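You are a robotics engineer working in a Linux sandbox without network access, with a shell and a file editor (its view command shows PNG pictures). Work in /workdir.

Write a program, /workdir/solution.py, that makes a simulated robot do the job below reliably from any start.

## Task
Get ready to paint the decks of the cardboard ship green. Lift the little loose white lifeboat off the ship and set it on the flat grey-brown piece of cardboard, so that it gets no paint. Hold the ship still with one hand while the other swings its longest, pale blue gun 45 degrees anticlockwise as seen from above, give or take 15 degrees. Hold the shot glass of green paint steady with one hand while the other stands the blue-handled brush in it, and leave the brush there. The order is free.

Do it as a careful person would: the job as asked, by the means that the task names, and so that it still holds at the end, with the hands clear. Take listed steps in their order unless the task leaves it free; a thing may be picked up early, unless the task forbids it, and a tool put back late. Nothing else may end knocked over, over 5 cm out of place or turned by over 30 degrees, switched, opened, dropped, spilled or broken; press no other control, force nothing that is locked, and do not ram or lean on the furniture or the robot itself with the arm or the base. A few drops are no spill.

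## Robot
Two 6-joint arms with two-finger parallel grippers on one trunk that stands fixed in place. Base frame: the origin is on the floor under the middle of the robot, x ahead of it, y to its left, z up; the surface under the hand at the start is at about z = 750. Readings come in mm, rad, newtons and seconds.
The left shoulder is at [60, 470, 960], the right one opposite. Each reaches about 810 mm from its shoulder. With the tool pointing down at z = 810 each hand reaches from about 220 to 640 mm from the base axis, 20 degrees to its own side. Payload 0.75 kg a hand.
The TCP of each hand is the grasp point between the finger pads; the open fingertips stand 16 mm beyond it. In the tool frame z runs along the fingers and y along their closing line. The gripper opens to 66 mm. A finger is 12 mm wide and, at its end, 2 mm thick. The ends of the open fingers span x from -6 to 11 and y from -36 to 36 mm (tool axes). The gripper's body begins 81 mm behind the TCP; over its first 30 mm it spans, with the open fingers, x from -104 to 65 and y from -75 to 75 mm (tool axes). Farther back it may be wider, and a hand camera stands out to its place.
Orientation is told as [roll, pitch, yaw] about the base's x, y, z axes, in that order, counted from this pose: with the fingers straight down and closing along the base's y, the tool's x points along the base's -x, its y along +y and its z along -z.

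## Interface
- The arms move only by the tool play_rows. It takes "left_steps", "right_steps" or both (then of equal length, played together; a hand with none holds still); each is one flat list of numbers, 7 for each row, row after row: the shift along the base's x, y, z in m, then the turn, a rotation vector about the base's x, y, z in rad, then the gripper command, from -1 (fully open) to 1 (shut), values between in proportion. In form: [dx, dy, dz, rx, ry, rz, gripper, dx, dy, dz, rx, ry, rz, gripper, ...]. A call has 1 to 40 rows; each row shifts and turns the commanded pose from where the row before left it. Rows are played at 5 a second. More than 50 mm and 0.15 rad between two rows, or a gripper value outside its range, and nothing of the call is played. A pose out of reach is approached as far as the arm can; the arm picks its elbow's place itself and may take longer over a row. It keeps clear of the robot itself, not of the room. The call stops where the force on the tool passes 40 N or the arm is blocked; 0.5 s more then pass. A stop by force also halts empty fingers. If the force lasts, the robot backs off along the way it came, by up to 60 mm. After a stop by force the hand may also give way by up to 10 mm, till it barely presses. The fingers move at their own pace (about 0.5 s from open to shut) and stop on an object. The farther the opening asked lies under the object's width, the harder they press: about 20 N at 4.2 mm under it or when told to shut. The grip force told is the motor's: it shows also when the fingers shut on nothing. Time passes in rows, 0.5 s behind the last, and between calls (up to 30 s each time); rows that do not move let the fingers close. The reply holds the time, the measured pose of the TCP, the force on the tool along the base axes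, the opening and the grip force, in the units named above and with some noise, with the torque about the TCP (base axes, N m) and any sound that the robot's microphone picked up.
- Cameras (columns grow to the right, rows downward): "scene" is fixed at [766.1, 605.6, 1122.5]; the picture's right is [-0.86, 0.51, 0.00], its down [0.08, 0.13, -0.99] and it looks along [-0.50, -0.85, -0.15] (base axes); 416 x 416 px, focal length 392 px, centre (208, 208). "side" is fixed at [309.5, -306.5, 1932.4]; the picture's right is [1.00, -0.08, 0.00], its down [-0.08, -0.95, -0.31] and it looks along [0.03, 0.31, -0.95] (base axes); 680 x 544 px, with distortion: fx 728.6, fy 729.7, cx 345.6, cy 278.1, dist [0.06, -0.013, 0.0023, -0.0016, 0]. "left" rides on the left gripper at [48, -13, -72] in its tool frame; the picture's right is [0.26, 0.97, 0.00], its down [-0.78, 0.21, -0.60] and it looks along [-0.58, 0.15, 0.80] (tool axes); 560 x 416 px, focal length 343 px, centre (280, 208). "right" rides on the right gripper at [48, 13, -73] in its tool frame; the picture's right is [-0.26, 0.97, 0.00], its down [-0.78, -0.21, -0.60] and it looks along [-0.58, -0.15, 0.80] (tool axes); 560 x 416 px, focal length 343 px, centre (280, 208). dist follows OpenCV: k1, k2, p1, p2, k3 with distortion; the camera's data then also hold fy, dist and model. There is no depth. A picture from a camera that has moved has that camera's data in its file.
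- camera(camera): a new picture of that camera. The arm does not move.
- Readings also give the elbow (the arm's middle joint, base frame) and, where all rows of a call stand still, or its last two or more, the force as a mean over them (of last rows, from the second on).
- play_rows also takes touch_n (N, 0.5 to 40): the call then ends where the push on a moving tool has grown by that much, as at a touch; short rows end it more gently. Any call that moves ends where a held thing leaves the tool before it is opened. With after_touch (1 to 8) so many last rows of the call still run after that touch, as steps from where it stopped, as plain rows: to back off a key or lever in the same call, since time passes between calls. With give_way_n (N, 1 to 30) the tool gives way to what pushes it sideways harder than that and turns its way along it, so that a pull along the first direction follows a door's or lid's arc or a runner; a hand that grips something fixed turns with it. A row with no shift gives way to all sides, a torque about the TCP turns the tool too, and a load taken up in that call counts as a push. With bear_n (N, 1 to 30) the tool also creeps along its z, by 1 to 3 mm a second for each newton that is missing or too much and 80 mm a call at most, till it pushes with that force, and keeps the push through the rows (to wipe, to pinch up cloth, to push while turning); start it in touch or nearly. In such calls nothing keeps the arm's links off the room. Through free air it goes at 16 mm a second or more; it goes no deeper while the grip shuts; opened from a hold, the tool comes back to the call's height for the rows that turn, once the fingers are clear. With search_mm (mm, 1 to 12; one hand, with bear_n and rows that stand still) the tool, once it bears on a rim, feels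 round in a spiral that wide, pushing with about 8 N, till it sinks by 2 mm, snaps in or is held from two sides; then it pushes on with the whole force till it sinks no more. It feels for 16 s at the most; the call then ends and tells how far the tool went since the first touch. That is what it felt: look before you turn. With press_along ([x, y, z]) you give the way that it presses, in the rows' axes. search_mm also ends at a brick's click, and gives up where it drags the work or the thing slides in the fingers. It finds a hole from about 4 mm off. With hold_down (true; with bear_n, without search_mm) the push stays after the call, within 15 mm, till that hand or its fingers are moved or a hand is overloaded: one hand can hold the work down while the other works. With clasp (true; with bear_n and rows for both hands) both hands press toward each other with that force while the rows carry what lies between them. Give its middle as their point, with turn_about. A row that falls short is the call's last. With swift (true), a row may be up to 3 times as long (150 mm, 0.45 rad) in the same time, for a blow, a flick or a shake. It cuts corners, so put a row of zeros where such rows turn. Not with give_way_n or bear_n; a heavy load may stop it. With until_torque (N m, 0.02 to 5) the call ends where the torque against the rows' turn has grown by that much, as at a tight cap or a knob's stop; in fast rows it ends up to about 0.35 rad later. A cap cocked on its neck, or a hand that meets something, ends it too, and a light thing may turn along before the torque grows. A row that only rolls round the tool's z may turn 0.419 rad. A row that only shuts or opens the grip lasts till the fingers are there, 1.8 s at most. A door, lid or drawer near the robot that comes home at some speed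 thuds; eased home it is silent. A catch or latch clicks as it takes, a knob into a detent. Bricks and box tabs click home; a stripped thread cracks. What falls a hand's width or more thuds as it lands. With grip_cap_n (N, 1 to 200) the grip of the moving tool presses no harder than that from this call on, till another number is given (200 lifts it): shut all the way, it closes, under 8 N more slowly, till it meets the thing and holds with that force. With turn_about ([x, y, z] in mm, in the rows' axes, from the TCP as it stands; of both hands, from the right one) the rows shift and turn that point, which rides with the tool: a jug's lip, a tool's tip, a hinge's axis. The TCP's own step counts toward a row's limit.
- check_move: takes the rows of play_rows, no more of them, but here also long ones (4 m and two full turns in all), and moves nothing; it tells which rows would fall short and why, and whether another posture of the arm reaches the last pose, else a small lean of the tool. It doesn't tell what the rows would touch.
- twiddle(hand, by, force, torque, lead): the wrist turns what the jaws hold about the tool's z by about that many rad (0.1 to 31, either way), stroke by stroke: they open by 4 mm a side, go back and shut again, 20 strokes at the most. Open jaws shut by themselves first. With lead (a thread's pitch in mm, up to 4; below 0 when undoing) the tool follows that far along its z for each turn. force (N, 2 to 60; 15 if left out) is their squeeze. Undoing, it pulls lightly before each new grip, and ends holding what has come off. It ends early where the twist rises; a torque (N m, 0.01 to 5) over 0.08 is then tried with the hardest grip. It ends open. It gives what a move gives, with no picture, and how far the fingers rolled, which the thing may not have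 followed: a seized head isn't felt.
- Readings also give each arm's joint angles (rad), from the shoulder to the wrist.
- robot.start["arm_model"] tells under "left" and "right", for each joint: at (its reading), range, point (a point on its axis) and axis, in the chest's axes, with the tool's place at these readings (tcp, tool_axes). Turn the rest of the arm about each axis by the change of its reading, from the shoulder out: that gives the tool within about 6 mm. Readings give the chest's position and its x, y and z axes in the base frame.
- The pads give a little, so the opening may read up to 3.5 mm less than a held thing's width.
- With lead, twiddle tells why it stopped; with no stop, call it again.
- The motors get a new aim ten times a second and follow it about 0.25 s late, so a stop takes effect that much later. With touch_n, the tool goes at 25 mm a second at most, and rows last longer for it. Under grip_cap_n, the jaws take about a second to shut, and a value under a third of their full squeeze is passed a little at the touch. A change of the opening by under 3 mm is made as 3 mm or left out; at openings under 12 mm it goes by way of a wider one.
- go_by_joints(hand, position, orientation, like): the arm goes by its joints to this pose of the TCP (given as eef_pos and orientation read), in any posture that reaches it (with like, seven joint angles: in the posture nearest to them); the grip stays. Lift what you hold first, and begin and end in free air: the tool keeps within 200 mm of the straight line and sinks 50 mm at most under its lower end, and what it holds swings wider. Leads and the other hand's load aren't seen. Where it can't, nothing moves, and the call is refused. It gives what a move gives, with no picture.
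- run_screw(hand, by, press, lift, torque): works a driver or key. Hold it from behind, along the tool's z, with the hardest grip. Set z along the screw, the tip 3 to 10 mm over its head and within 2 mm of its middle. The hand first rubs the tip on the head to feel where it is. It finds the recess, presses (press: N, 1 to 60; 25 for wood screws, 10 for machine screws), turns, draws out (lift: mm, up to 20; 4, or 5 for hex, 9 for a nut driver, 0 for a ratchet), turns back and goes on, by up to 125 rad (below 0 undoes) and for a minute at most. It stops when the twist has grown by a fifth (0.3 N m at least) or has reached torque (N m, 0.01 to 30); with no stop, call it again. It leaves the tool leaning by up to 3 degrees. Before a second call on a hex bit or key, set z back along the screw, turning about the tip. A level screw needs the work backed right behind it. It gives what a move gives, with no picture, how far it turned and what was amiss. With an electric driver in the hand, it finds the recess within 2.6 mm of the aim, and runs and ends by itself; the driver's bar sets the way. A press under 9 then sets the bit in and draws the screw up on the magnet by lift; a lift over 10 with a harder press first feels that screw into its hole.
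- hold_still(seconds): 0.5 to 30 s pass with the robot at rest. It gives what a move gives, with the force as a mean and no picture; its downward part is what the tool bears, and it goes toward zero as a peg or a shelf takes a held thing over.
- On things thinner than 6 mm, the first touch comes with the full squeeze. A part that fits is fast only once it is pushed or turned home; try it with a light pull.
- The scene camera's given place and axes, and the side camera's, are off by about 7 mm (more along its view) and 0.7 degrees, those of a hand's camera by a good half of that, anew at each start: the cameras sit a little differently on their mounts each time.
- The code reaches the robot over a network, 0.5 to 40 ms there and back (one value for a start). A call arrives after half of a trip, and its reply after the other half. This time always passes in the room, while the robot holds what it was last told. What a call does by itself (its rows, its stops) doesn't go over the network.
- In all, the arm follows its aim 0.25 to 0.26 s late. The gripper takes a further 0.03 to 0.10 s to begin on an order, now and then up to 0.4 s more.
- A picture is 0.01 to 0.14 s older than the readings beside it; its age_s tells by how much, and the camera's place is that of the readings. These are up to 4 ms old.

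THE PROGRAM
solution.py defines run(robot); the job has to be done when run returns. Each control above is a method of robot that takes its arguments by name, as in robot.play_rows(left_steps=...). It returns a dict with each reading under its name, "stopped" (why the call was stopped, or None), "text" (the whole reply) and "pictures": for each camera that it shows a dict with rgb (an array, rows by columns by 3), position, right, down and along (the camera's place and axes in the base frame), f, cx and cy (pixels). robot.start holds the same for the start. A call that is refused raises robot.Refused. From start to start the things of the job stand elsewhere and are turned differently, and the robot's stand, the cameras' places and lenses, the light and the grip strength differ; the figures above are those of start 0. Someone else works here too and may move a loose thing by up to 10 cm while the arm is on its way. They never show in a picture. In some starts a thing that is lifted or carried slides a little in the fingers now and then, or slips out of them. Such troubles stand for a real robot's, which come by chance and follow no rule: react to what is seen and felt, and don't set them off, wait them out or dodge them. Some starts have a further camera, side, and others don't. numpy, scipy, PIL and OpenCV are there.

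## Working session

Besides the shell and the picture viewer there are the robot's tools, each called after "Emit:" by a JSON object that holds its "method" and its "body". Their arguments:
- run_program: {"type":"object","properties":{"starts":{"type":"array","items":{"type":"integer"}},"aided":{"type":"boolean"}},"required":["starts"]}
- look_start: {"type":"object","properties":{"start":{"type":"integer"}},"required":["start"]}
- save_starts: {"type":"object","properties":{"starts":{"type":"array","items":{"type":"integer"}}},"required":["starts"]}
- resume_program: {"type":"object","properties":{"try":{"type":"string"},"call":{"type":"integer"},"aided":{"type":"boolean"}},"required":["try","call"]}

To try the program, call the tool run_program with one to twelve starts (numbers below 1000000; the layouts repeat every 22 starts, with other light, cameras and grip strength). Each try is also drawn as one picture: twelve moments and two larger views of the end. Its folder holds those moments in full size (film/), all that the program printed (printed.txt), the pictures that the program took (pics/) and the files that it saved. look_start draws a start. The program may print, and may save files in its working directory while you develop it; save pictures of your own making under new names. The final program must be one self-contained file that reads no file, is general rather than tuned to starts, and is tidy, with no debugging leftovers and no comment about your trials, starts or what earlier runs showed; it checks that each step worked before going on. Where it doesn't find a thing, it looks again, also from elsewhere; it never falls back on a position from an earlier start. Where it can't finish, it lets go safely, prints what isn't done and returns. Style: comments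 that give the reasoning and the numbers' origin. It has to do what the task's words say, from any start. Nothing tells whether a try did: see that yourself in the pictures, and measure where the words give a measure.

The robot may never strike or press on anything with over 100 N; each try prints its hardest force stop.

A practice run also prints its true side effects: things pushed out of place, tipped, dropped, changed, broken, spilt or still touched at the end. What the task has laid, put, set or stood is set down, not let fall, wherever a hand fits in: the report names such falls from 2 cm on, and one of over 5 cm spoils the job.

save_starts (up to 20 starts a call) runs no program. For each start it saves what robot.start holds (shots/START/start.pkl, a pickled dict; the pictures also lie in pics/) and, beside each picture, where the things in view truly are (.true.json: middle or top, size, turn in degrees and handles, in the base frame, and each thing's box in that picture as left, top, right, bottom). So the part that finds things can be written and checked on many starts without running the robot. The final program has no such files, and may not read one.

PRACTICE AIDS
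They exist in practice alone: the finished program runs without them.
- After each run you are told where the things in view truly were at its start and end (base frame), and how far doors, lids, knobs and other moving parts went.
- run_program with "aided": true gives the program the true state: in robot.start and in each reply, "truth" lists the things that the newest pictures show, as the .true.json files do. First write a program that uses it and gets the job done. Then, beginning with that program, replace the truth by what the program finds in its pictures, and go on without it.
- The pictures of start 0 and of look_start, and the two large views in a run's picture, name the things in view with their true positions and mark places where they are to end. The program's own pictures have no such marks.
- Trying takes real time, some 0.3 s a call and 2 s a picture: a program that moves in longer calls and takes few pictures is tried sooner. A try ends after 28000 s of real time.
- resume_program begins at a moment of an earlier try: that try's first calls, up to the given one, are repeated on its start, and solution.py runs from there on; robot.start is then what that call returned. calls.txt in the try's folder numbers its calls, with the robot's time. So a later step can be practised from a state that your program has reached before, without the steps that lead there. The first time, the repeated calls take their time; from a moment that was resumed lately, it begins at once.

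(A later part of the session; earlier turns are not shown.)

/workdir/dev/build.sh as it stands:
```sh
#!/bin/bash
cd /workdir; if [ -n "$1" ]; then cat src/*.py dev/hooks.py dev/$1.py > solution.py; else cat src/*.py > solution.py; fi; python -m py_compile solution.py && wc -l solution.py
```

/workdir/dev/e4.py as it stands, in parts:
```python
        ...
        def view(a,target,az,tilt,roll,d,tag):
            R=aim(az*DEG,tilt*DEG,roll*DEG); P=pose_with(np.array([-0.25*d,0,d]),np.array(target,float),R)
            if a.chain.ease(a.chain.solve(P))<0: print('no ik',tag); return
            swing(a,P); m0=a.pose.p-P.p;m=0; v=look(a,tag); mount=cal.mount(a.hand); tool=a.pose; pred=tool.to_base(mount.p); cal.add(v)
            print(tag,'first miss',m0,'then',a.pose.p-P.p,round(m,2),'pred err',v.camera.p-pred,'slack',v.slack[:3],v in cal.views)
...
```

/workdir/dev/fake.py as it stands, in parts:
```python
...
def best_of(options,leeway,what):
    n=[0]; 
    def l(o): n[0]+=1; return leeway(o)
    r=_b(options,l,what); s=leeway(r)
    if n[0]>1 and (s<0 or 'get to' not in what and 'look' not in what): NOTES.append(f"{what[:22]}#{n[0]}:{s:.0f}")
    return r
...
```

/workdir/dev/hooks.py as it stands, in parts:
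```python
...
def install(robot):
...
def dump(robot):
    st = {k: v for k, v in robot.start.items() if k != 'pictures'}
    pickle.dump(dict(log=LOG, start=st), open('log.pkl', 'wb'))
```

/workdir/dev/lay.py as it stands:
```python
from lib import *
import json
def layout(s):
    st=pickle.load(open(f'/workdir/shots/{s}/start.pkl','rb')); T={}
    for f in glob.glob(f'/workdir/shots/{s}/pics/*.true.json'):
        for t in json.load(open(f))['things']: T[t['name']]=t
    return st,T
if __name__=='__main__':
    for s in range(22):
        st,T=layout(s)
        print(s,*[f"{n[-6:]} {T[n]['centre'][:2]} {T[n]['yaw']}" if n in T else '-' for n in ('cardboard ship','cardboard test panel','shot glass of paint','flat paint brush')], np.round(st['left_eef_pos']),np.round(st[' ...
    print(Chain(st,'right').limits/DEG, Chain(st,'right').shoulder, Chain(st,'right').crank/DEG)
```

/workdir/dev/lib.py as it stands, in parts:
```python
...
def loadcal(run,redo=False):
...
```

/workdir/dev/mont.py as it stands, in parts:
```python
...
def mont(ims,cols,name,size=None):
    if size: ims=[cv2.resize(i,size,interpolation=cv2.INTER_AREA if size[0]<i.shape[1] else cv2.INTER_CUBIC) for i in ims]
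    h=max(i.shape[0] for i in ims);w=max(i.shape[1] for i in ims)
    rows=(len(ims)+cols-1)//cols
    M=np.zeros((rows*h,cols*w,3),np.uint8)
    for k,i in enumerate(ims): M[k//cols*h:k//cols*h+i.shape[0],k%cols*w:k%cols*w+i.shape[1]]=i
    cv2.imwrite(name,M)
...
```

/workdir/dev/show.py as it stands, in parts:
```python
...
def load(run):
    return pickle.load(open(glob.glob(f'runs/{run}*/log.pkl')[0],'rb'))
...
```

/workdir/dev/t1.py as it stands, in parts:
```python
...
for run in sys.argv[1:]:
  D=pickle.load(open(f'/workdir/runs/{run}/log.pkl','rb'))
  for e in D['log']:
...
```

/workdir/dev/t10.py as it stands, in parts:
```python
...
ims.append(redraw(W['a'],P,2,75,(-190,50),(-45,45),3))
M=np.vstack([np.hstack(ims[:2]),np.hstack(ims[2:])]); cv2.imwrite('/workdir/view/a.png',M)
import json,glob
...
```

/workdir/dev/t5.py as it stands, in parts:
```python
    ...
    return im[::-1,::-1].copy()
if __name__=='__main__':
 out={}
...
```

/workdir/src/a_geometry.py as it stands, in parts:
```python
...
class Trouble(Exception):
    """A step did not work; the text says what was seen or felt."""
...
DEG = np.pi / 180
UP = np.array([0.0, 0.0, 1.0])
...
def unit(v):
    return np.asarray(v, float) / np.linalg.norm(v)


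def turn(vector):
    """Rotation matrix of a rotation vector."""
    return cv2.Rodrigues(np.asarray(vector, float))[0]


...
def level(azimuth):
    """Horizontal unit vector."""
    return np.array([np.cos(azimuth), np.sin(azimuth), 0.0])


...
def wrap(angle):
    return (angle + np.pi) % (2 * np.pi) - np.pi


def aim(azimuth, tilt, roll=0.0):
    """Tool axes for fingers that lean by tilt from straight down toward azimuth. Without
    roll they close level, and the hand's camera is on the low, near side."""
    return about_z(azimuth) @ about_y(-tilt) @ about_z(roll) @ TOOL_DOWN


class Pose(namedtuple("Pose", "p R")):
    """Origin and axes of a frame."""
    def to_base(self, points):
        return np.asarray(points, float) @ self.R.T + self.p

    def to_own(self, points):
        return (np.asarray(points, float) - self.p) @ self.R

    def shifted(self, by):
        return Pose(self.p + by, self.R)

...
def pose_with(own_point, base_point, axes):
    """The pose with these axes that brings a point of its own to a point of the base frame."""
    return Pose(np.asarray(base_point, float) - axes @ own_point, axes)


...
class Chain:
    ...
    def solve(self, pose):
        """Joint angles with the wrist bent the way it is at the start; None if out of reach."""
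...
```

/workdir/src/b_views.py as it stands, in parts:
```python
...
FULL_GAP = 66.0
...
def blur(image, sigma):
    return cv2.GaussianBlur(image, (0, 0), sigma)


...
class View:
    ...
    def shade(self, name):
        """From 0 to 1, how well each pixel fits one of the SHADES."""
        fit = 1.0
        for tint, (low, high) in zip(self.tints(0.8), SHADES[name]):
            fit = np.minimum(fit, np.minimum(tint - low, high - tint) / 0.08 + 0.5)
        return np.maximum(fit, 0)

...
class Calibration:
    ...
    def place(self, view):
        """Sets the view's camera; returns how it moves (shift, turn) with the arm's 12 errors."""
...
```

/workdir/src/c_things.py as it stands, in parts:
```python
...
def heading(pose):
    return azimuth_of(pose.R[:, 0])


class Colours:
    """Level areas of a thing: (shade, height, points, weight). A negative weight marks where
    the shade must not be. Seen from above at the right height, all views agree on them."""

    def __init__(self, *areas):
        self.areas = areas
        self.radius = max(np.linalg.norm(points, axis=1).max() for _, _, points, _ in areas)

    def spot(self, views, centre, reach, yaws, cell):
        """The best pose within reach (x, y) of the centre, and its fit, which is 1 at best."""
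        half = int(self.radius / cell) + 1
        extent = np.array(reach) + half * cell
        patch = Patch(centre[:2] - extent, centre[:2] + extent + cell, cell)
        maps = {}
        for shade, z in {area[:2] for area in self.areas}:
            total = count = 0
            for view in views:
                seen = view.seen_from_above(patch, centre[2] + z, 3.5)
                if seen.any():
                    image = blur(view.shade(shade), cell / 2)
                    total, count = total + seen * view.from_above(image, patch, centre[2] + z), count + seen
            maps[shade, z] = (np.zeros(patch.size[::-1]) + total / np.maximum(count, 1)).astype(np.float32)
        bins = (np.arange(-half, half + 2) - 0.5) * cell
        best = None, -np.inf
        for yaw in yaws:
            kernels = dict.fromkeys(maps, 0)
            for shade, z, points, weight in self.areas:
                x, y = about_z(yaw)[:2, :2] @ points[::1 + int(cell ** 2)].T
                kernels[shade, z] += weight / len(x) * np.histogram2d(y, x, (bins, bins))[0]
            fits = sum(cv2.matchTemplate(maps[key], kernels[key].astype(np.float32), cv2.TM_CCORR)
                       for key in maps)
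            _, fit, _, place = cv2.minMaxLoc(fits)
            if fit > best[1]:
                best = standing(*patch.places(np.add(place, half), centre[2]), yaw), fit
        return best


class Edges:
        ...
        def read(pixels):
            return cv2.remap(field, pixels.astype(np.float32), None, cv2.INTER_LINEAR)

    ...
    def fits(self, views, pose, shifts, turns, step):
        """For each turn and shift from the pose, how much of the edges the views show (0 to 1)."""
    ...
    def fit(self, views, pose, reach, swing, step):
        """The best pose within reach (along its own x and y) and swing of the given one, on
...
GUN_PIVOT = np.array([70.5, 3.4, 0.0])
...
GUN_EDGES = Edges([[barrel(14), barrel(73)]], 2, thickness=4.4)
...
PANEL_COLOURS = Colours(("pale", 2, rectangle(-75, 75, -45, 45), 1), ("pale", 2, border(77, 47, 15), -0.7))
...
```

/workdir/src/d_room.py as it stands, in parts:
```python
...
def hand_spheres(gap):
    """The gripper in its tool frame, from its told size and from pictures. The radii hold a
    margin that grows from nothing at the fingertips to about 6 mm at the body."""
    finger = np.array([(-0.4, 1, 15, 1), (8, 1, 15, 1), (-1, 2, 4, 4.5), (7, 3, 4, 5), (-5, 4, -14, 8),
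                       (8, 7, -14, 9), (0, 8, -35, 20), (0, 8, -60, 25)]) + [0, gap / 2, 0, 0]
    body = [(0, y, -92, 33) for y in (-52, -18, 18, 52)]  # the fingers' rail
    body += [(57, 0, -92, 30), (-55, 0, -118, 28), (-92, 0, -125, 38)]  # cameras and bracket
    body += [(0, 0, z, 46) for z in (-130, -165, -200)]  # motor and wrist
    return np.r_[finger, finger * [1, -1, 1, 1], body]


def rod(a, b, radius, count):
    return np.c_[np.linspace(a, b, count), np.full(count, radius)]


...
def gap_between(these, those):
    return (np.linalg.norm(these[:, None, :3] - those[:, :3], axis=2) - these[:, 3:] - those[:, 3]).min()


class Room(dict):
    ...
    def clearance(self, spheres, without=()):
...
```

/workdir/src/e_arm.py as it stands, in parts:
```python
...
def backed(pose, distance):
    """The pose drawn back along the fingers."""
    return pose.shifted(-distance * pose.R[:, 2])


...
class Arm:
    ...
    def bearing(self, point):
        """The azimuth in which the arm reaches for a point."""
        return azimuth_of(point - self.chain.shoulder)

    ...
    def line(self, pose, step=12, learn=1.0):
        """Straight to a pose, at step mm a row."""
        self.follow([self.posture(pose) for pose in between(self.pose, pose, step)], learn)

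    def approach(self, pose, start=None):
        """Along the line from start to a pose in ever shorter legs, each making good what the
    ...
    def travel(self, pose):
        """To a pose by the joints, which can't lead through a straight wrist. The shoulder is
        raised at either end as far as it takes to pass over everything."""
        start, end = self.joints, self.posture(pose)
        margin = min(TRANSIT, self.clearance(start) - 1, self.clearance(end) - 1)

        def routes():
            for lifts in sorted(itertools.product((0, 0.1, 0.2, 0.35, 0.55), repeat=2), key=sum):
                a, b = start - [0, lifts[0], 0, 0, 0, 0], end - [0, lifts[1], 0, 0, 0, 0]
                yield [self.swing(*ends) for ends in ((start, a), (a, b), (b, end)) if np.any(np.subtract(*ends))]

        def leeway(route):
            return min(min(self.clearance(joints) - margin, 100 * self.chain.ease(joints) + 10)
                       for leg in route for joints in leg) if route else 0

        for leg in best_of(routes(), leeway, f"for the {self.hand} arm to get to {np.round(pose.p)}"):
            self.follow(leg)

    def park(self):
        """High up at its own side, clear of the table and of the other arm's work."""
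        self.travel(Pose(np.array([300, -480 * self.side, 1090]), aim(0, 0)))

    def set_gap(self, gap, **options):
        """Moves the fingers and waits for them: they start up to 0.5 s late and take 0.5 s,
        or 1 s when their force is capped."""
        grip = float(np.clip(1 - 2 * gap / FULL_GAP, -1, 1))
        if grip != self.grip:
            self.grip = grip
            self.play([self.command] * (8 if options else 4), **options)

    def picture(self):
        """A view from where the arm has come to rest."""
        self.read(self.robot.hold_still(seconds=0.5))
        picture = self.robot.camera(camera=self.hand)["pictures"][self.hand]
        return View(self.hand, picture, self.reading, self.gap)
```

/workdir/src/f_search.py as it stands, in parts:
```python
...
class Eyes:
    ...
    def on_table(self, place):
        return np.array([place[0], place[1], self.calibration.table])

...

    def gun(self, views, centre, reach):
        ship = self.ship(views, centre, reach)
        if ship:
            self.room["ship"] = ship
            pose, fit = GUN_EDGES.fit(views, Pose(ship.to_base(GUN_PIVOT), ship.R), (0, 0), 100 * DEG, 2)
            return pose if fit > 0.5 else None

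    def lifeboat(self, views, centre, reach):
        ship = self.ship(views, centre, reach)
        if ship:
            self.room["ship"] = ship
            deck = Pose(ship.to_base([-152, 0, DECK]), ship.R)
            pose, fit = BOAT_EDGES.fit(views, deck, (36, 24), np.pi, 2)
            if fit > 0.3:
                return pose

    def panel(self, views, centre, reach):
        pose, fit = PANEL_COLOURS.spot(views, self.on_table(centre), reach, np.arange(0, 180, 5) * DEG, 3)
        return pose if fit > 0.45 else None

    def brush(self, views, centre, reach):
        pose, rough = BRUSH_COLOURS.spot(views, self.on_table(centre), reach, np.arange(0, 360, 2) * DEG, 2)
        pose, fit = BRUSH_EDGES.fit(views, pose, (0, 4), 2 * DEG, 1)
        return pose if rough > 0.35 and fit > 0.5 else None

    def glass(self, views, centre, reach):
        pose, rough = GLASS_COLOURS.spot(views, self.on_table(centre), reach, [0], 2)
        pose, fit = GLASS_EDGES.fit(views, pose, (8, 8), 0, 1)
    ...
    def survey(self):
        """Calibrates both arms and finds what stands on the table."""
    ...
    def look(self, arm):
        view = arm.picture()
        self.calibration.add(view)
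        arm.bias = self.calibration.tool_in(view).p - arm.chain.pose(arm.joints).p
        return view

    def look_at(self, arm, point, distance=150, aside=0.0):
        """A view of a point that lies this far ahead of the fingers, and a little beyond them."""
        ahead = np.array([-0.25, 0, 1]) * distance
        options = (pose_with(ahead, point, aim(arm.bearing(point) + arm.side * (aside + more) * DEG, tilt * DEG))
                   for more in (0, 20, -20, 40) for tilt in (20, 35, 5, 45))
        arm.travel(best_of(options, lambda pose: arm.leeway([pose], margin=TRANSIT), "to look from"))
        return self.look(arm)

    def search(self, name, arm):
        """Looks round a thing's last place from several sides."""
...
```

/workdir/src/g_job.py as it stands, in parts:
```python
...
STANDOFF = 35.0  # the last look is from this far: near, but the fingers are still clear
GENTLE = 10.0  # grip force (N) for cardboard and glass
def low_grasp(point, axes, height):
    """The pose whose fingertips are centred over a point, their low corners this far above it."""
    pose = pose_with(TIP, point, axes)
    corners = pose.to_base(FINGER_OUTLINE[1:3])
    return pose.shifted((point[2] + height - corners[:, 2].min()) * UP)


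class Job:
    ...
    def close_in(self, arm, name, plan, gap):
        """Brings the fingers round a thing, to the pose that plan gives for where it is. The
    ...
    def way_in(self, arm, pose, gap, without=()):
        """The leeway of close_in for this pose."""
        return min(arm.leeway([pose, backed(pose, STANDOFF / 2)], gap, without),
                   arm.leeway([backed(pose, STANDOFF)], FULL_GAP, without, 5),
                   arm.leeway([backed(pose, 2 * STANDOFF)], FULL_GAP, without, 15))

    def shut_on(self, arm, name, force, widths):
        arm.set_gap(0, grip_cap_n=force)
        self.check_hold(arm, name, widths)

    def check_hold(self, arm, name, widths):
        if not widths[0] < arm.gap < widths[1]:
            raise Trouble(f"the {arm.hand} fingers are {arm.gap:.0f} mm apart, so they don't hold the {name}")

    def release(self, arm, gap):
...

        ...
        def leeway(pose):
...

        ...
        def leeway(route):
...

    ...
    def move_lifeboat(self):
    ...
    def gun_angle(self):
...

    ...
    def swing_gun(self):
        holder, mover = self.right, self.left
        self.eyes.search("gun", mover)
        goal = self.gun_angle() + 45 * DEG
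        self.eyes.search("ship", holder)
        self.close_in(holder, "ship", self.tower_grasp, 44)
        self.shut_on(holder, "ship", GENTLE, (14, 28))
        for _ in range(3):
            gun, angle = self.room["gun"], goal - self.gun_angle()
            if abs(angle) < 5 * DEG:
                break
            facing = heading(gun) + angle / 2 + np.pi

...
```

Emit:
{"method": "run_program", "body": {"starts": [0,1], "aided": true}}

```text
start 0: the program ran to its end; ended at 280 s after 192 calls; force stops 0; side effects: ship is still touched; picture: runs/012_start0/film.png
truly, at the start (base frame, mm): lifeboat middle [570.0, -118.0, 806.0], turned -90.0 degrees; cardboard test panel middle [235.0, 43.0, 751.0], turned -88.0 degrees; cardboard ship middle [585.0, 34.0, 843.0], turned -96.0 degrees; gun turret middle [593.0, 121.0, 849.0], turned to 0.0 degrees (shut 0.0, open 70.0); shot glass of paint middle [416.0, 53.0, 775.0], turned -105.0 degrees; flat paint brush middle [459.0, -113.0, 754.0], turned 83.0 degrees; dryer switch middle [565.0, -716.0, 800.0], slid to -0.0 (shut 0.0, open 22.0); red flag middle [584.0, 12.0, 938.0], turned -96.0 degrees; red paint pot cap middle [560.0, -515.0, 798.0], turned -90.0 degrees; round paint brush middle [465.0, -496.0, 753.0], turned 88.0 degrees; hair dryer middle [586.0, -673.0, 778.0], turned -90.0 degrees; red paint pot middle [560.0, -515.0, 775.0], turned -90.0 degrees
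truly, at the end (base frame, mm): lifeboat middle [233.0, 42.0, 757.0], turned -56.0 degrees; cardboard test panel middle [235.0, 45.0, 751.0], turned -88.0 degrees; cardboard ship middle [585.0, 34.0, 843.0], turned -96.0 degrees; gun turret middle [595.0, 121.0, 849.0], turned to -0.8 degrees (shut 0.0, open 70.0); shot glass of paint middle [416.0, 53.0, 775.0], turned -105.0 degrees; flat paint brush middle [459.0, -113.0, 754.0], turned 83.0 degrees; red flag middle [584.0, 12.0, 938.0], turned -96.0 degrees; sponge middle [505.0, -325.0, 766.0]; rinse jar middle [640.0, -360.0, 792.0], turned -90.0 degrees; lamp arm middle [684.0, 418.0, 1353.0], turned to 0.0 degrees (shut 0.0, open 35.0)
truly, parts that move: gun turret turns from 0 (shut) to 70 (open) degrees: 0 at the start, -0.8 to 0 on the way, -0.8 at the end; dryer switch slides from 0 (shut) to 22 (open) mm: -0 at the start, -0 to -0 on the way, -0 at the end; lamp arm turns from 0 (shut) to 35 (open) degrees: 0 at the start, 0 to 0 on the way, 0 at the end
 12:lifeboat f0.73 f0.58 d[-1.9  0.1] 7
 13:lifeboat f0.67 f0.48 d[-0.1  0.8] -2
 approach right [-0.1 -0.3 -0.9] bias [-0.1  0.2  0.3]
 hold lifeboat 15.4
 14:panel s0.41 NONE
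 hold lifeboat 15.0
 approach right [0.1 0.7 0.9] bias [-0.  0.  0.]
 17:gun f0.36 s0.57 f0.20 NONE
 18:gun f0.69 f0.87 d[-1.2 -0.5] -1
 19:ship f0.68 d[-0.2 -1. ] -0
 20:ship f0.46 d[0.  0.2] -1
 approach right [-0.2  0.9 -0.7] bias [0. 0. 0.]
 hold ship 22.4
 21:gun f0.39 s0.46 f0.16 NONE
 22:gun f0.24 s0.55 f0.21 NONE
 23:gun f0.54 f0.87 d[ 0.1 -0.5] -0
 24:gun f0.38 s0.47 f0.16 NONE
 25:gun f0.24 s0.54 f0.20 NONE
 26:gun f0.61 f0.87 d[ 0.  -0.5] 0
 27:gun f0.37 s0.47 f0.19 NONE
 28:gun f0.24 s0.54 f0.20 NONE
 29:gun f0.53 f0.87 d[ 0.3 -0.4] 0
 30:gun f0.38 s0.47 f0.18 NONE
 31:gun f0.25 s0.52 f0.21 NONE
 32:gun f0.58 f0.88 d[-0.5 -0.2] -0
 33:gun f0.36 s0.47 f0.19 NONE
 34:gun f0.25 s0.53 f0.14 NONE
 35:gun f0.58 f0.89 d[0.2 0. ] 0
Traceback (most recent call last):
  File "solution.py", line 1315, in run
    job.swing_gun()
    ~~~~~~~~~~~~~^^
  File "solution.py", line 1261, in swing_gun
    self.close_in(mover, "gun", lambda: self.straddle(self.room["gun"], fingers), 26)
    ~~~~~~~~~~~~~^^^^^^^^^^^^^^^^^^^^^^^^^^^^^^^^^^^^^^^^^^^^^^^^^^^^^^^^^^^^^^^^^^^^
  File "solution.py", line 1126, in close_in
    raise Trouble(f"the {name} is never where it was seen before")
<run_path>.Trouble: the gun is never where it was seen before

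start 1: the program ran to its end; ended at 275 s after 187 calls; force stops 0; side effects: ship is still touched; picture: runs/012_start1/film.png
truly, at the start (base frame, mm): lifeboat middle [570.0, -168.0, 806.0], turned -90.0 degrees; cardboard test panel middle [295.0, -187.0, 751.0], turned -91.0 degrees; cardboard ship middle [585.0, -16.0, 843.0], turned -96.0 degrees; gun turret middle [593.0, 71.0, 849.0], turned to 0.0 degrees (shut 0.0, open 70.0); shot glass of paint middle [409.0, 24.0, 775.0], turned -75.0 degrees; flat paint brush middle [429.0, -181.0, 754.0], turned 87.0 degrees; red flag middle [584.0, -38.0, 938.0], turned -96.0 degrees; sponge middle [505.0, -375.0, 766.0]
truly, at the end (base frame, mm): lifeboat middle [322.0, -162.0, 757.0], turned -68.0 degrees; cardboard test panel middle [295.0, -187.0, 751.0], turned -91.0 degrees; cardboard ship middle [586.0, -15.0, 843.0], turned -96.0 degrees; gun turret middle [595.0, 72.0, 849.0], turned to 0.1 degrees (shut 0.0, open 70.0); shot glass of paint middle [409.0, 24.0, 775.0], turned -75.0 degrees; flat paint brush middle [429.0, -181.0, 754.0], turned 87.0 degrees; red flag middle [585.0, -37.0, 938.0], turned -96.0 degrees; sponge middle [505.0, -375.0, 766.0]; rinse jar middle [640.0, -410.0, 792.0], turned -90.0 degrees; lamp arm middle [684.0, 368.0, 1353.0], turned to 0.0 degrees (shut 0.0, open 35.0)
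truly, parts that move: gun turret turns from 0 (shut) to 70 (open) degrees: 0 at the start, 0 to 0.1 on the way, 0.1 at the end; lamp arm turns from 0 (shut) to 35 (open) degrees: 0 at the start, 0 to 0 on the way, 0 at the end
 12:lifeboat f0.72 f0.53 d[-1.8  0.1] 7
 13:lifeboat f0.70 f0.47 d[-0.5 -0.6] 2
 approach right [-0.3 -0.2 -0.5] bias [-0.2 -0.  -0.2]
 hold lifeboat 15.1
 14:panel s0.50 d[ 24. -30.] -85
 15:panel s0.44 NONE
 hold lifeboat 15.1
 approach right [-0.6 -0.7 -0.2] bias [ 0.  0. -0.]
 18:gun f0.41 s0.56 f0.22 NONE
 19:gun f0.69 f0.85 d[0.7 0.4] -2
 20:ship f0.66 d[ 0.  -0.8] -0
 21:ship f0.55 d[ 0.7 -0. ] -1
 approach right [ 0.6  0.2 -0.3] bias [0. 0. 0.]
 hold ship 22.8
 22:gun f0.36 s0.48 f0.36 NONE
 23:gun f0.44 f0.69 d[ 1.5 -1.1] -0
 24:gun f0.39 s0.49 f0.15 NONE
 25:gun f0.32 s0.54 f0.12 NONE
 26:gun f0.53 f0.85 d[-0.2 -0.5] 1
 27:gun f0.40 s0.49 f0.18 NONE
 28:gun f0.35 s0.54 f0.28 NONE
 29:gun f0.52 f0.86 d[-0.5 -0. ] 0
 30:gun f0.39 s0.48 f0.17 NONE
 31:gun f0.37 s0.54 f0.26 NONE
 32:gun f0.54 f0.85 d[-0.3  0.2] 0
 33:gun f0.39 s0.47 f0.39 NONE
 34:gun f0.40 s0.55 f0.27 NONE
 35:gun f0.55 f0.87 d[1.  0.2] -0
Traceback (most recent call last):
  File "solution.py", line 1315, in run
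    job.swing_gun()
    ~~~~~~~~~~~~~^^
  File "solution.py", line 1261, in swing_gun
    self.close_in(mover, "gun", lambda: self.straddle(self.room["gun"], fingers), 26)
    ~~~~~~~~~~~~~^^^^^^^^^^^^^^^^^^^^^^^^^^^^^^^^^^^^^^^^^^^^^^^^^^^^^^^^^^^^^^^^^^^^
  File "solution.py", line 1126, in close_in
    raise Trouble(f"the {name} is never where it was seen before")
<run_path>.Trouble: the gun is never where it was seen before
```

```bash
cd /workdir/dev && cat > sh.py <<'E'
from t5 import *
import pickle
def views(run):
    D=pickle.load(open(f'/workdir/runs/{run}/log.pkl','rb')); return D['log']
if __name__=='__main__':
    L=views(sys.argv[1]); ims=[]
    for k in sys.argv[2:]:
        im=L[int(k)]['pic']['rgb'][::-1,::-1,::-1].copy(); cv2.putText(im,k+L[int(k)]['hand'][0],(5,20),0,.7,(0,0,255),2); ims.append(im)
    mont(ims,3,'/workdir/view/a.png')
E
python sh.py 012_start1 13 14 15 16 17 18 19 21 22
```

```text
(no output)
```

View /workdir/view/a.png

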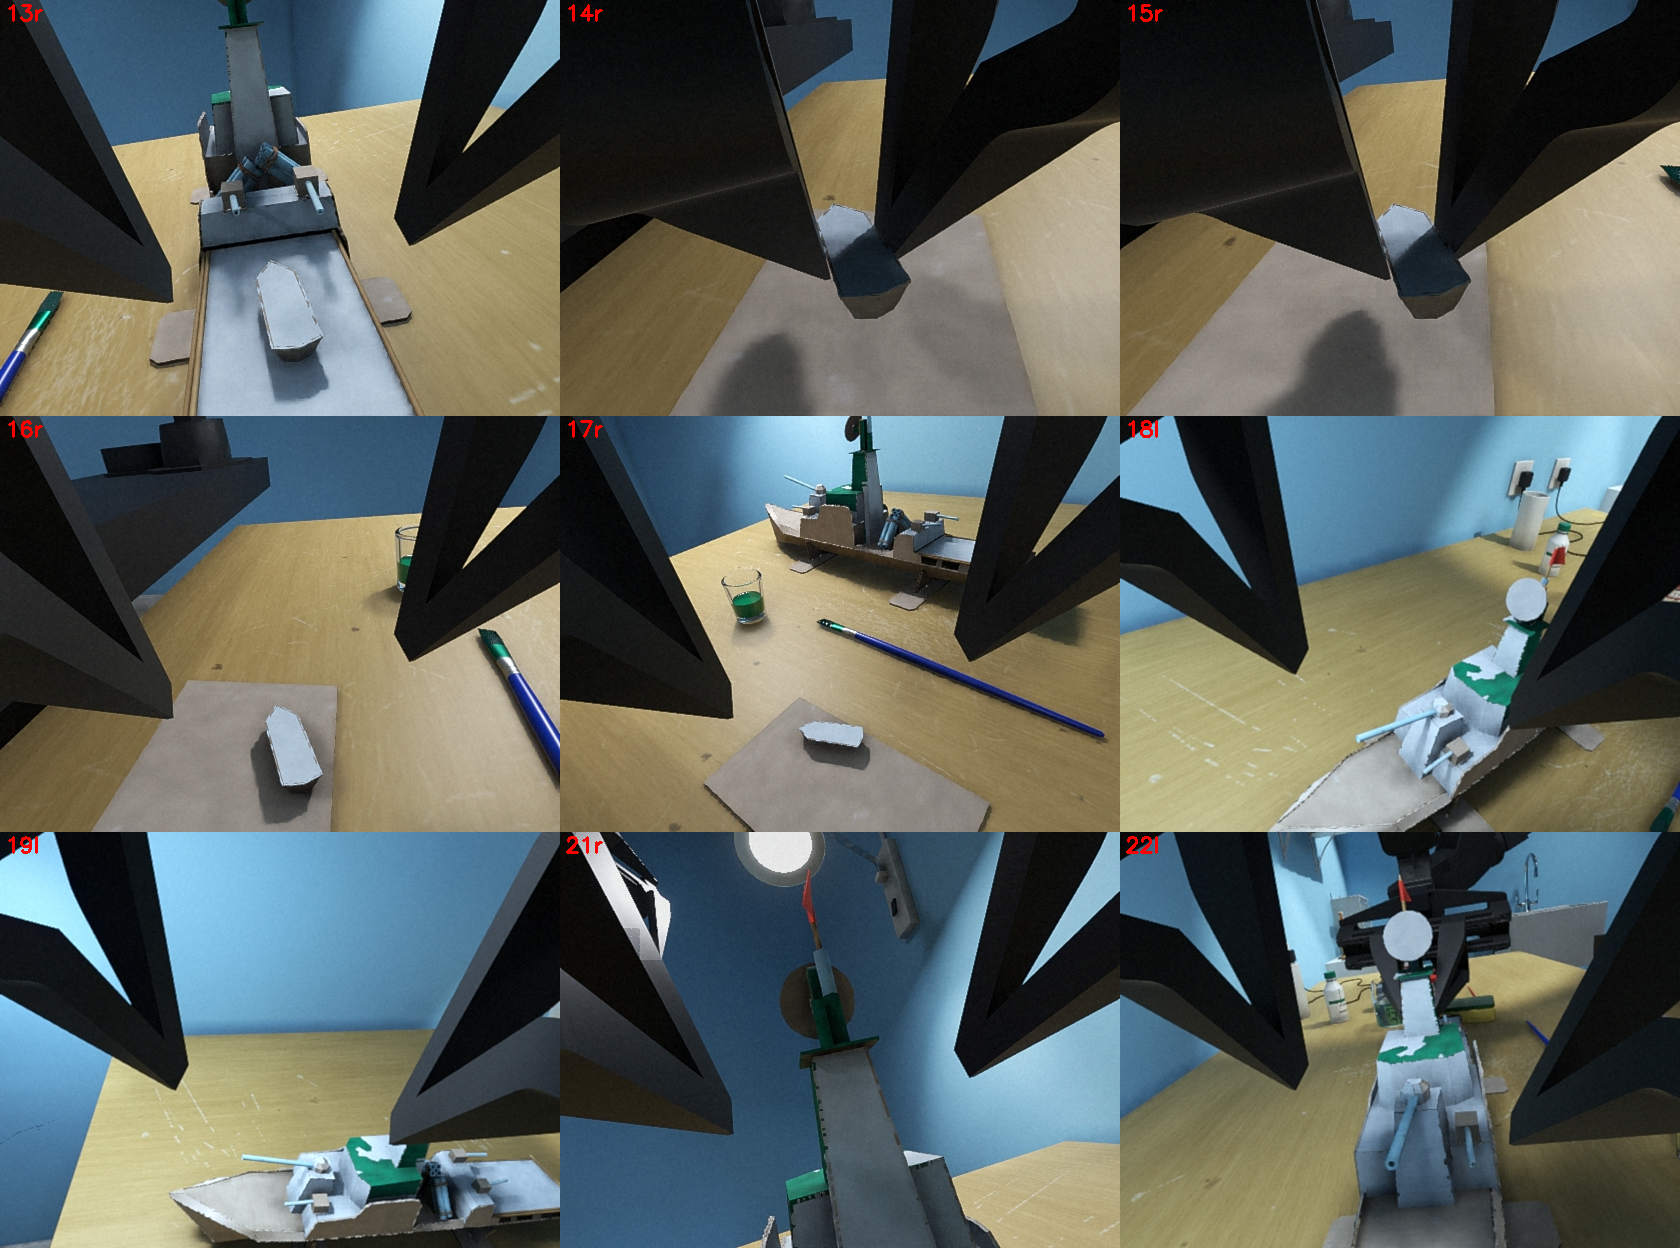

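```bash
cd /workdir && python - <<'E'
p='src/c_things.py'; s=open(p).read()
s=s.replace('''    the shade must not be. Seen from above at the right height, all views agree on them."""''','''    the shade must not be. Seen from above at the right height, all views agree on them.
    A cell counts for a pose or against it; one that no view shows counts neither way."""''')
s=s.replace("image = blur(view.shade(shade), cell / 2)","image = 2 * blur(view.shade(shade), cell / 2) - 1")
s=s.replace("""        self.radius = max(np.linalg.norm(points, axis=1).max() for _, _, points, _ in areas)
""","""        self.radius = max(np.linalg.norm(points, axis=1).max() for _, _, points, _ in areas)
        self.weight = sum(abs(weight) for *_, weight in areas)
""")
s=s.replace("kernels[shade, z] += weight / len(x) *","kernels[shade, z] += weight / self.weight / len(x) *")
open(p,'w').write(s)
E
cd dev && cat > t13.py <<'E'
from t5 import *
for r in ['012_start0','012_start1']:
    cal,V,D=loadcal(r); L=D['log']
    for k,(v,e) in enumerate(zip(V,L)):
        if v.tag=='s': continue
        room={n:Pose(*p) for n,p in e['room'].items()}
        if k in (14,15,16,17) and v.hand=='right':
            P=Pose(*L[12]['room']['panel']); Q,f=PANEL_COLOURS.spot([v],P.p,(120,120),np.arange(0,180,5)*DEG,3); print(r,k,'panel %.2f'%f,P.to_own(Q.p),wrap(heading(Q)-heading(P))/DEG)
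        if v.hand=='left' and k<27:
            sh=room['ship']; G,f=GUN_EDGES.fit([v],Pose(sh.to_base(GUN_PIVOT),sh.R),(0,0),100*DEG,2); G2,f2=GUN_EDGES.fit([v],G,(0,4),0,1)
            t=np.arange(-100,100,1.); fs=GUN_EDGES.fits([v],Pose(sh.to_base(GUN_PIVOT),sh.R),np.zeros((1,3)),t*DEG,1)[:,0]
            print(r,k,'gun %.1f %.2f'%(wrap(heading(G)-heading(sh))/DEG,f),G.to_own(G2.p),'%.2f'%f2,'other %.2f'%fs[abs(t)>8].max())
E
python t13.py; python t5.py 0 | cut -c1-330
```

```text
012_start0 14 panel 0.35 [48.  3.  0.] 0.0
012_start0 15 panel 0.63 [3. 0. 0.] 0.0
012_start0 16 panel 0.77 [3. 0. 0.] 4.999999999999995
012_start0 17 gun -1.5 0.74 [ 0.   -0.25  0.  ] 0.74 other 0.36
012_start0 18 gun -1.5 0.83 [ 0.   -0.75  0.  ] 0.83 other 0.58
012_start0 21 gun 0.0 0.61 [0. 0. 0.] 0.61 other 0.33
012_start0 22 gun -0.6 0.74 [0.   0.25 0.  ] 0.74 other 0.40
012_start0 23 gun -0.9 0.87 [0. 0. 0.] 0.87 other 0.58
012_start0 24 gun -2.5 0.58 [-0.   -0.25  0.  ] 0.59 other 0.35
012_start0 25 gun -3.4 0.74 [0. 0. 0.] 0.74 other 0.39
012_start0 26 gun -3.1 0.87 [-0.   -0.25  0.  ] 0.87 other 0.58
012_start1 14 panel 0.32 [ 6. -3.  0.] 0.0
012_start1 15 panel 0.33 [24. -3.  0.] -4.999999999999995
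012_start1 16 panel 0.51 [ 3. -3.  0.] 0.0
012_start1 17 panel 0.60 [ 3. -3.  0.] 0.0
012_start1 18 gun 0.6 0.69 [-0.   -0.25  0.  ] 0.70 other 0.47
012_start1 19 gun 0.6 0.85 [ 0.   -0.25  0.  ] 0.85 other 0.57
012_start1 22 gun 1.5 0.71 [0. 0. 0.] 0.71 other 0.29
012_start1 23 gun 0.9 0.70 [0. 0. 0.] 0.70 other 0.42
012_start1 24 gun -0.9 0.68 [-0.   -0.25  0.  ] 0.68 other 0.39
012_start1 25 gun -1.5 0.68 [0. 0. 0.] 0.68 other 0.45
012_start1 26 gun -1.5 0.86 [0.   0.25 0.  ] 0.86 other 0.55
007_start3 fits [0.91 0.63 0.91 0.83 0.87 0.85 0.68] t [0.46 0.57 0.95 1.13]
      ship [ 3. 10.] -180.0  ship [ 4.99 11.34] -179.0 panel [0. 6.] 179.0 brush [4. 5.] 1.0 brush [5.2  4.65] 0.7 paint [-1.  5.] -3.0 paint [2.  7.5] -3.0
011_start0 fits [0.91 0.63 0.92 0.73 0.93 0.77 0.68] t [0.39 0.6  0.89 1.  ]
      ship [-17.  10.] -176.0  ship [-6.82 10.33] -179.1 panel [-8.  1.] 178.0 brush [-5.  5.] 1.0 brush [-4.25  4.92] 0.7 paint [-8.  3.] 105.0 paint [-6.5   4.75] 105.0
011_start2 fits [0.92 0.6  0.94 0.78 0.9  0.76 0.72] t [0.43 0.7  0.86 1.03]
      ship [-1.  6.] -180.0  ship [-0.56  6.72] -179.4 panel [-2.  2.] -1.0 brush [-1.  4.] 1.0 brush [-0.99  3.75] 0.7 paint [-1.  1.] -154.0 paint [-0.5   2.75] -154.0
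011_start6 fits [0.93 0.65 0.89 0.78 0.95 0.85 0.69] t [0.4  0.65 0.93 1.11]
      ship [ 1. -4.] -180.0  ship [ 1.82 -3.33] 179.6 panel [3. 0.] 178.0 brush [-1. -7.] -1.0 brush [ 0.73 -7.25] -0.7 paint [ 1. -6.] 162.0 paint [ 3.   -4.25] 162.0
011_start8 fits [0.92 0.61 0.94 0.77 0.96 0.79 0.7 ] t [0.4  0.69 0.88 1.1 ]
      ship [-1. -4.] -180.0  ship [ 2.14 -2.82] 179.6 panel [-2. -3.] 178.0 brush [ 1. -1.] -1.0 brush [ 0.5  -0.94] -0.4 paint [ 2. -4.] -14.0 paint [ 2.75 -3.75] -14.0
011_start10 fits [0.9  0.6  0.95 0.77 0.9  0.76 0.64] t [0.41 0.6  0.77 0.85]
      ship [-5.  4.] -180.0  ship [-2.52  6.01] -179.6 panel [-3.  0.] -179.0 brush [-3.  3.] 1.0 brush [-2.5   2.96] -0.6 paint [-4.  2.] 173.0 paint [-7.25  4.5 ] 173.0
```

```bash
cd /workdir && python - <<'E'
p='src/f_search.py'; s=open(p).read()
old=s[s.index('    def gun(self'):s.index('    def lifeboat(self')]
new='''    def gun(self, views, centre, reach):
        # From ahead, few of the ship's edges show; a barrel that fits then vouches for its old place.
        ship = self.ship(views, centre, reach) or self.room.get("ship")
        if ship:
            pose, _ = GUN_EDGES.fit(views, Pose(ship.to_base(GUN_PIVOT), ship.R), (0, 0), 100 * DEG, 2)
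            pose, fit = GUN_EDGES.fit(views, pose, (0, 3), 0, 1)
            if fit > 0.5:
                self.room["ship"] = ship
                return pose

'''
s=s.replace(old,new)
old=s[s.index('    def panel(self'):s.index('    def brush(self')]
new='''    def panel(self, views, centre, reach):
        pose, fit = PANEL_COLOURS.spot(views, self.on_table(centre), reach, np.arange(0, 180, 5) * DEG, 3)
        if "panel" in self.room:
            # A view of only a part fits many places; the old one stands unless it fits clearly worse.
            old = self.room["panel"]
            near, near_fit = PANEL_COLOURS.spot(views, old.p, (5, 5), [heading(old)], 3)
            if near_fit > fit - 0.05:
                pose, fit = near, near_fit
        return pose if fit > 0.22 else None

'''
s=s.replace(old,new)
s=s.replace("ahead = np.array([-0.25, 0, 1]) * distance","ahead = np.array([-0.12, 0, 1]) * distance")
s=s.replace('"""A view of a point that lies this far ahead of the fingers, and a little beyond them."""','"""A view of a point this far ahead of the fingers, in the free part of the picture."""')
open(p,'w').write(s)
p='src/g_job.py'; s=open(p).read()
s+='''
    # ---- The brush ----

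    BRUSH_GAP = 30.0
    BRUSH_WIDTHS = (2.5, 10)  # the handle is 7 mm thick
    GLASS_WIDTHS = (33, 45)

    def brush_grasp(self):
        """Like a pen, near its balance point: the fingers lean toward the bristles."""
        arm, brush = self.right, self.room["brush"]
        options = (low_grasp(brush.to_base([along, 0, 0]), aim(heading(brush), tilt * DEG), 0.8)
                   for along in (10, -10, 30, -35, 45) for tilt in (25, 32, 18, 10))
        return best_of(options, lambda pose: self.way_in(arm, pose, self.BRUSH_GAP, ["brush"]), "to grasp the brush")

    def glass_grasp(self, azimuth, tilt):
        """From the side, so that the mouth stays free."""
        return pose_with(np.array([3, 0, 4]), self.room["glass"].to_base([0, 0, 30]), aim(azimuth, tilt))

    def dip_poses(self, held, spin, toward):
        """The right hand's poses with the brush over the glass, upright in it, and leaning."""
        upright = np.c_[-UP, np.cross(level(spin), -UP), level(spin)]
        poses = []
        for back, height, lean in ((0, 75, 0), (0, 18, 0), (6, 9, 26 * DEG)):
            axes = turn(lean * np.cross(UP, level(toward))) @ upright @ held.R.T
            tip = self.room["glass"].p - back * level(toward) + height * UP
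            poses.append(pose_with(held.to_base([126, 0, 0]), tip, axes))
        return poses

    def dip_plan(self, held):
        """Directions for both hands that leave them the most room."""
        right, left, glass = self.right, self.left, self.room["glass"]
        apart = ["glass", "brush", "other arm"]
        holds = []
        for more, tilt in itertools.product(range(-60, 61, 15), (55, 45)):
            way = left.bearing(glass.p) + more * DEG, tilt * DEG
            pose = self.glass_grasp(*way)
            spare = left.leeway([pose, backed(pose, 2 * STANDOFF)], FULL_GAP, apart + ["table"])
            if spare > 0:
                holds.append((spare, way, np.r_[left.spheres(left.solve(pose), FULL_GAP),
                                                left.spheres(left.solve(backed(pose, 2 * STANDOFF)), FULL_GAP)]))
        best, most = None, 0
        for spin, side in itertools.product(np.arange(0, 360, 10) * DEG, (0, np.pi)):
            poses = self.dip_poses(held, spin, spin + side)
            spare = right.leeway(poses, 40, apart + ["table"])
            if spare > most:
                spheres = np.concatenate([right.spheres(right.solve(pose), 40) for pose in poses])
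                spheres = spheres[np.linalg.norm(spheres[:, :3] - glass.p, axis=1) > 100]
                for hold_spare, way, hold in holds:
                    least = min(spare, hold_spare, gap_between(spheres, hold))
                    if least > most:
                        best, most = (spin, spin + side, way), least
        if best is None:
            raise Trouble("there is no room to stand the brush in the glass")
        print("dip", np.array([best[0], best[1], *best[2]]) / DEG, most, right.solve(self.dip_poses(held, *best[:2])[0]) / DEG)
        return best

    def stand_brush(self):
        right, left = self.right, self.left
        left.park()
        self.eyes.search("brush", right)
        self.close_in(right, "brush", self.brush_grasp, self.BRUSH_GAP)
        self.shut_on(right, "brush", 200, self.BRUSH_WIDTHS)
        grasp, brush = right.pose, self.room.pop("brush")
        along = unit(grasp.R.T @ brush.R[:, 0] * [1, 0, 1])
        held = Pose(grasp.to_own(brush.to_base([0, 0, 3.6])) * [1, 0, 1],
                    np.c_[along, np.cross([0, 1, 0], along), [0, 1, 0]])
        right.load = rod(held.to_base([-124, 0, 0]), held.to_base([123, 0, 0]), 4, 20)
        right.line(grasp.shifted(70 * UP), step=6)
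        self.check_hold(right, "brush", self.BRUSH_WIDTHS)
        spin, toward, way = self.dip_plan(held)
        self.close_in(left, "glass", lambda: self.glass_grasp(*way), FULL_GAP)
        self.shut_on(left, "glass", GENTLE, self.GLASS_WIDTHS)
        over, inside, leaning = self.dip_poses(held, spin, toward)
        right.travel(over.shifted(30 * UP))
        right.line(over, step=6)
        self.eyes.look(right)
        self.eyes.look(left)
        right.approach(inside, over)
        self.eyes.look(left)
        right.approach(leaning)
        self.eyes.look(right)
        self.eyes.look(left)
        for gap in (14, 20, 27, 35):
            right.set_gap(gap)
        self.eyes.look(left)
        self.release(right, 44)
        self.eyes.look(right)
        self.room["brush"] = Pose(leaning.to_base(held.p), leaning.R @ held.R)
        self.release(left, FULL_GAP)
        self.eyes.look(left)
'''
s=s.replace('''        self.eyes.search("gun", mover)
        goal = self.gun_angle() + 45 * DEG
''','''        goal = self.gun_angle() + 45 * DEG
''')
open(p,'w').write(s)
E
cd dev; python fake.py stand_brush all
```

```text
dip [ 20.   200.   -64.51  55.  ] 9.181201949459044 [38.64 46.16 62.52 70.29 65.81 79.75]
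0 | 162s 89 calls cpu0.4
dip [  0.     0.   -81.96  55.  ] 9.181201949458917 [40.44 30.63 91.38 86.11 43.74 69.  ]
1 | 160s 87 calls cpu0.4
dip [ 20.   200.   -77.64  55.  ] 9.181201949459016 [44.57 50.36 54.47 69.26 61.8  85.96]
2 | 161s 88 calls cpu0.4
dip [ 350.    350.   -105.16   55.  ] 9.181201949459037 [48.91 38.36 77.22 84.39 28.05 82.05]
3 | 160s 87 calls cpu0.7 | for the right arm to g#25:-1
dip [   0.    180.   -111.22   55.  ] 9.181201949459016 [46.59 32.53 87.95 87.22 38.57 71.76]
4 | 162s 89 calls cpu0.4
dip [ 10.    10.   -97.29  55.  ] 9.181201949458881 [51.47 37.33 79.13 80.72 43.48 77.13]
5 | 159s 87 calls cpu0.3
dip [   0.      0.   -108.18   55.  ] 9.181201949459094 [54.18 39.11 75.83 82.13 32.37 82.33]
6 | 161s 89 calls cpu0.6 | for the right arm to g#25:-1
dip [  0.     0.   -76.49  55.  ] 9.181201949459044 [ 42.39  16.72 115.47  98.27  42.56  54.  ]
7 | 164s 89 calls cpu0.4
dip [ 10.   190.   -91.63  55.  ] 9.181201949458924 [45.62 45.26 64.24 73.21 50.31 84.75]
8 | 162s 88 calls cpu0.4
dip [ 10. 190. -75.  55.] 9.181201949459016 [51.89 49.58 55.99 70.06 45.86 92.29]
9 | 160s 88 calls cpu0.3
dip [  0.  180.  -85.4  55. ] 9.181201949459016 [48.4  52.35 50.62 66.65 40.95 99.18]
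10 | 163s 90 calls cpu0.3
dip [ 10.   190.   -85.79  55.  ] 9.181201949458945 [40.17 29.34 93.71 82.31 52.25 66.42]
11 | 160s 88 calls cpu0.4
dip [  0.   180.   -87.21  55.  ] 9.181201949458917 [45.41 48.39 58.27 70.93 42.32 92.44]
12 | 159s 86 calls cpu0.3
dip [ 350.    350.   -115.54   55.  ] 9.18120194945898 [ 48.84  22.72 105.34 107.22  29.4   56.08]
13 | 162s 86 calls cpu0.3
dip [  0.   180.   -95.04  55.  ] 9.181201949459016 [44.61 34.02 85.22 84.88 40.37 73.52]
14 | 166s 88 calls cpu0.6
dip [ 20.   200.   -68.26  55.  ] 9.181201949458874 [41.08 39.05 75.95 73.83 61.7  73.83]
15 | 161s 87 calls cpu0.4
dip [  0.   180.   -74.83  55.  ] 9.18120194945893 [49.72 43.35 67.86 76.21 37.11 87.4 ]
16 | 161s 88 calls cpu0.6 | for the left arm to ge#25:-2
dip [   0.      0.   -106.57   55.  ] 9.181201949459023 [48.83 40.25 73.69 79.61 37.34 82.7 ]
17 | 156s 85 calls cpu0.4
dip [ 10.   190.   -86.01  55.  ] 9.181201949458995 [43.87 29.67 93.13 83.81 49.2  67.23]
18 | 159s 87 calls cpu0.3
dip [ 10.   190.   -73.41  55.  ] 9.18120194945893 [49.61 52.4  50.52 67.96 48.88 94.56]
19 | 162s 89 calls cpu0.4
dip [350.   530.   -93.96  55.  ] 9.181201949459016 [50.05 32.54 87.93 94.29 26.98 71.5 ]
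20 | 166s 88 calls cpu0.5
dip [ 20.   200.   -83.72  55.  ] 9.181201949458867 [47.86 39.88 74.39 75.23 55.96 76.57]
21 | 163s 89 calls cpu0.4
```

```bash
cd /workdir && python - <<'E'
p='src/g_job.py'; s=open(p).read()
s=s.replace('self.room["glass"].to_base([0, 0, 30])','self.room["glass"].to_base([0, 0, 34])').replace("range(-60, 61, 15), (55, 45))","range(-60, 61, 15), (64, 56))")
open(p,'w').write(s)
p='src/d_room.py'; s=open(p).read()
s=s.replace("(57, 0, -92, 30), (-55","(57, 13, -92, 20), (57, -13, -92, 20), (-55")
open(p,'w').write(s)
p='src/e_arm.py'; s=open(p).read()
s=s.replace("self.clearance(start) - 1, self.clearance(end) - 1)","self.clearance(start) - 3, self.clearance(end) - 3)")
open(p,'w').write(s)
E
cd dev; python fake.py move_lifeboat,swing_gun,stand_brush all | grep -v ^gun | cut -c1-200 | sed 's/to carry the lifeboat#[0-9]*:[0-9]*//; s/to hold the ship#3:1//'
cat > r1.py <<'E'
def run(robot):
    install(robot)
    job = Job(robot)
    try:
        job.eyes.survey()
        job.move_lifeboat()
        job.swing_gun()
        job.stand_brush()
        for a in job.arms: a.park()
    except Exception: print(traceback.format_exc()[-900:])
    finally: dump(robot)
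E
./build.sh r1
```

```text
dip [ 10.   190.   -94.51  64.  ] 32.30680098359382 [40.18 39.7  74.71 75.92 53.87 77.04]
0 | 265s 154 calls cpu0.8 |  | 
dip [  0.   180.   -81.96  64.  ] 31.723540082074464 [40.44 30.63 91.38 86.11 43.74 69.  ]
1 | 261s 150 calls cpu0.6 |  | 
dip [ 10.   190.   -92.64  64.  ] 31.537424143981408 [46.4  43.47 67.63 74.62 49.16 82.99]
2 | 263s 151 calls cpu0.7 |  | 
dip [  10.    190.   -105.16   64.  ] 24.816028319165778 [43.55 48.26 58.52 71.   53.01 87.27]
3 | 261s 149 calls cpu0.8 |  | 
dip [  0.   180.   -81.22  64.  ] 18.81463393816264 [46.59 32.53 87.95 87.22 38.57 71.76]
4 | 265s 151 calls cpu0.7 |  | 
dip [  10.    190.   -112.29   64.  ] 27.961752792518524 [51.47 37.33 79.13 80.72 43.48 77.13]
5 | 258s 148 calls cpu0.6 |  | 
dip [  10.    190.   -108.18   64.  ] 25.583380981927455 [51.38 43.69 67.23 75.11 44.72 84.89]
6 | 261s 150 calls cpu0.7 |  | 
dip [  0.   180.   -91.49  64.  ] 31.52891956369429 [ 42.39  16.72 115.47  98.27  42.56  54.  ]
7 | 269s 155 calls cpu0.7 | to set the lifeboat do#3:2 |  | 
dip [  10.    190.   -106.63   64.  ] 29.68598165762894 [45.62 45.26 64.24 73.21 50.31 84.75]
8 | 263s 153 calls cpu0.6 |  | 
dip [  10.  190. -105.   64.] 22.22065932258556 [51.89 49.58 55.99 70.06 45.86 92.29]
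9 | 261s 152 calls cpu0.7 |  | 
dip [   0.   180.  -100.4   64. ] 10.904673522476028 [48.4  52.35 50.62 66.65 40.95 99.18]
10 | 262s 152 calls cpu0.7 |  | 
dip [  0.   180.   -85.79  64.  ] 27.737758531080992 [ 42.84  25.09 101.24  92.12  41.68  62.67]
11 | 267s 151 calls cpu0.7 |  | 
dip [290.   290.   -87.21  64.  ] 17.680052864024013 [ 68.8   50.54  54.12 -69.29  46.8  -93.14]
12 | 265s 150 calls cpu0.7 |  | 
dip [   0.    180.   -100.54   64.  ] 28.24448898765226 [45.14 25.88 99.83 92.86 39.8  63.48]
13 | 264s 152 calls cpu0.7 |  | 
dip [  0.   180.   -80.04  64.  ] 22.542524225936756 [44.61 34.02 85.22 84.88 40.37 73.52]
14 | 265s 153 calls cpu0.8 |  | 
dip [  0.     0.   -98.26  64.  ] 32.3068009835939 [45.58 29.29 93.8  89.94 39.37 67.58]
15 | 260s 150 calls cpu0.6 |  | 
dip [290.   290.   -89.83  64.  ] 18.196568601739173 [ 73.55  49.45  56.22 -70.27  50.76 -89.77]
16 | 263s 147 calls cpu0.7 |  | 
dip [  10.    190.   -106.57   64.  ] 29.35372052439457 [46.31 45.46 63.85 73.14 49.75 85.22]
17 | 260s 151 calls cpu0.7 |  | 
dip [   0.    180.   -101.01   64.  ] 32.30680098359372 [ 46.76  25.61 100.33  94.18  38.5   62.99]
18 | 261s 151 calls cpu0.7 |  | 
dip [  10.    190.   -103.41   64.  ] 18.11397403462142 [49.61 52.4  50.52 67.96 48.88 94.56]
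19 | 263s 151 calls cpu0.8 |  | 
dip [  0.   180.   -93.96  64.  ] 23.89652637620791 [46.77 36.03 81.53 83.65 38.65 76.44]
20 | 266s 153 calls cpu0.8 |  | 
dip [  10.    190.   -113.72   64.  ] 27.49538545293437 [50.07 34.73 83.93 82.52 44.39 73.73]
21 | 265s 153 calls cpu0.6 |  | 
1419 solution.py
```

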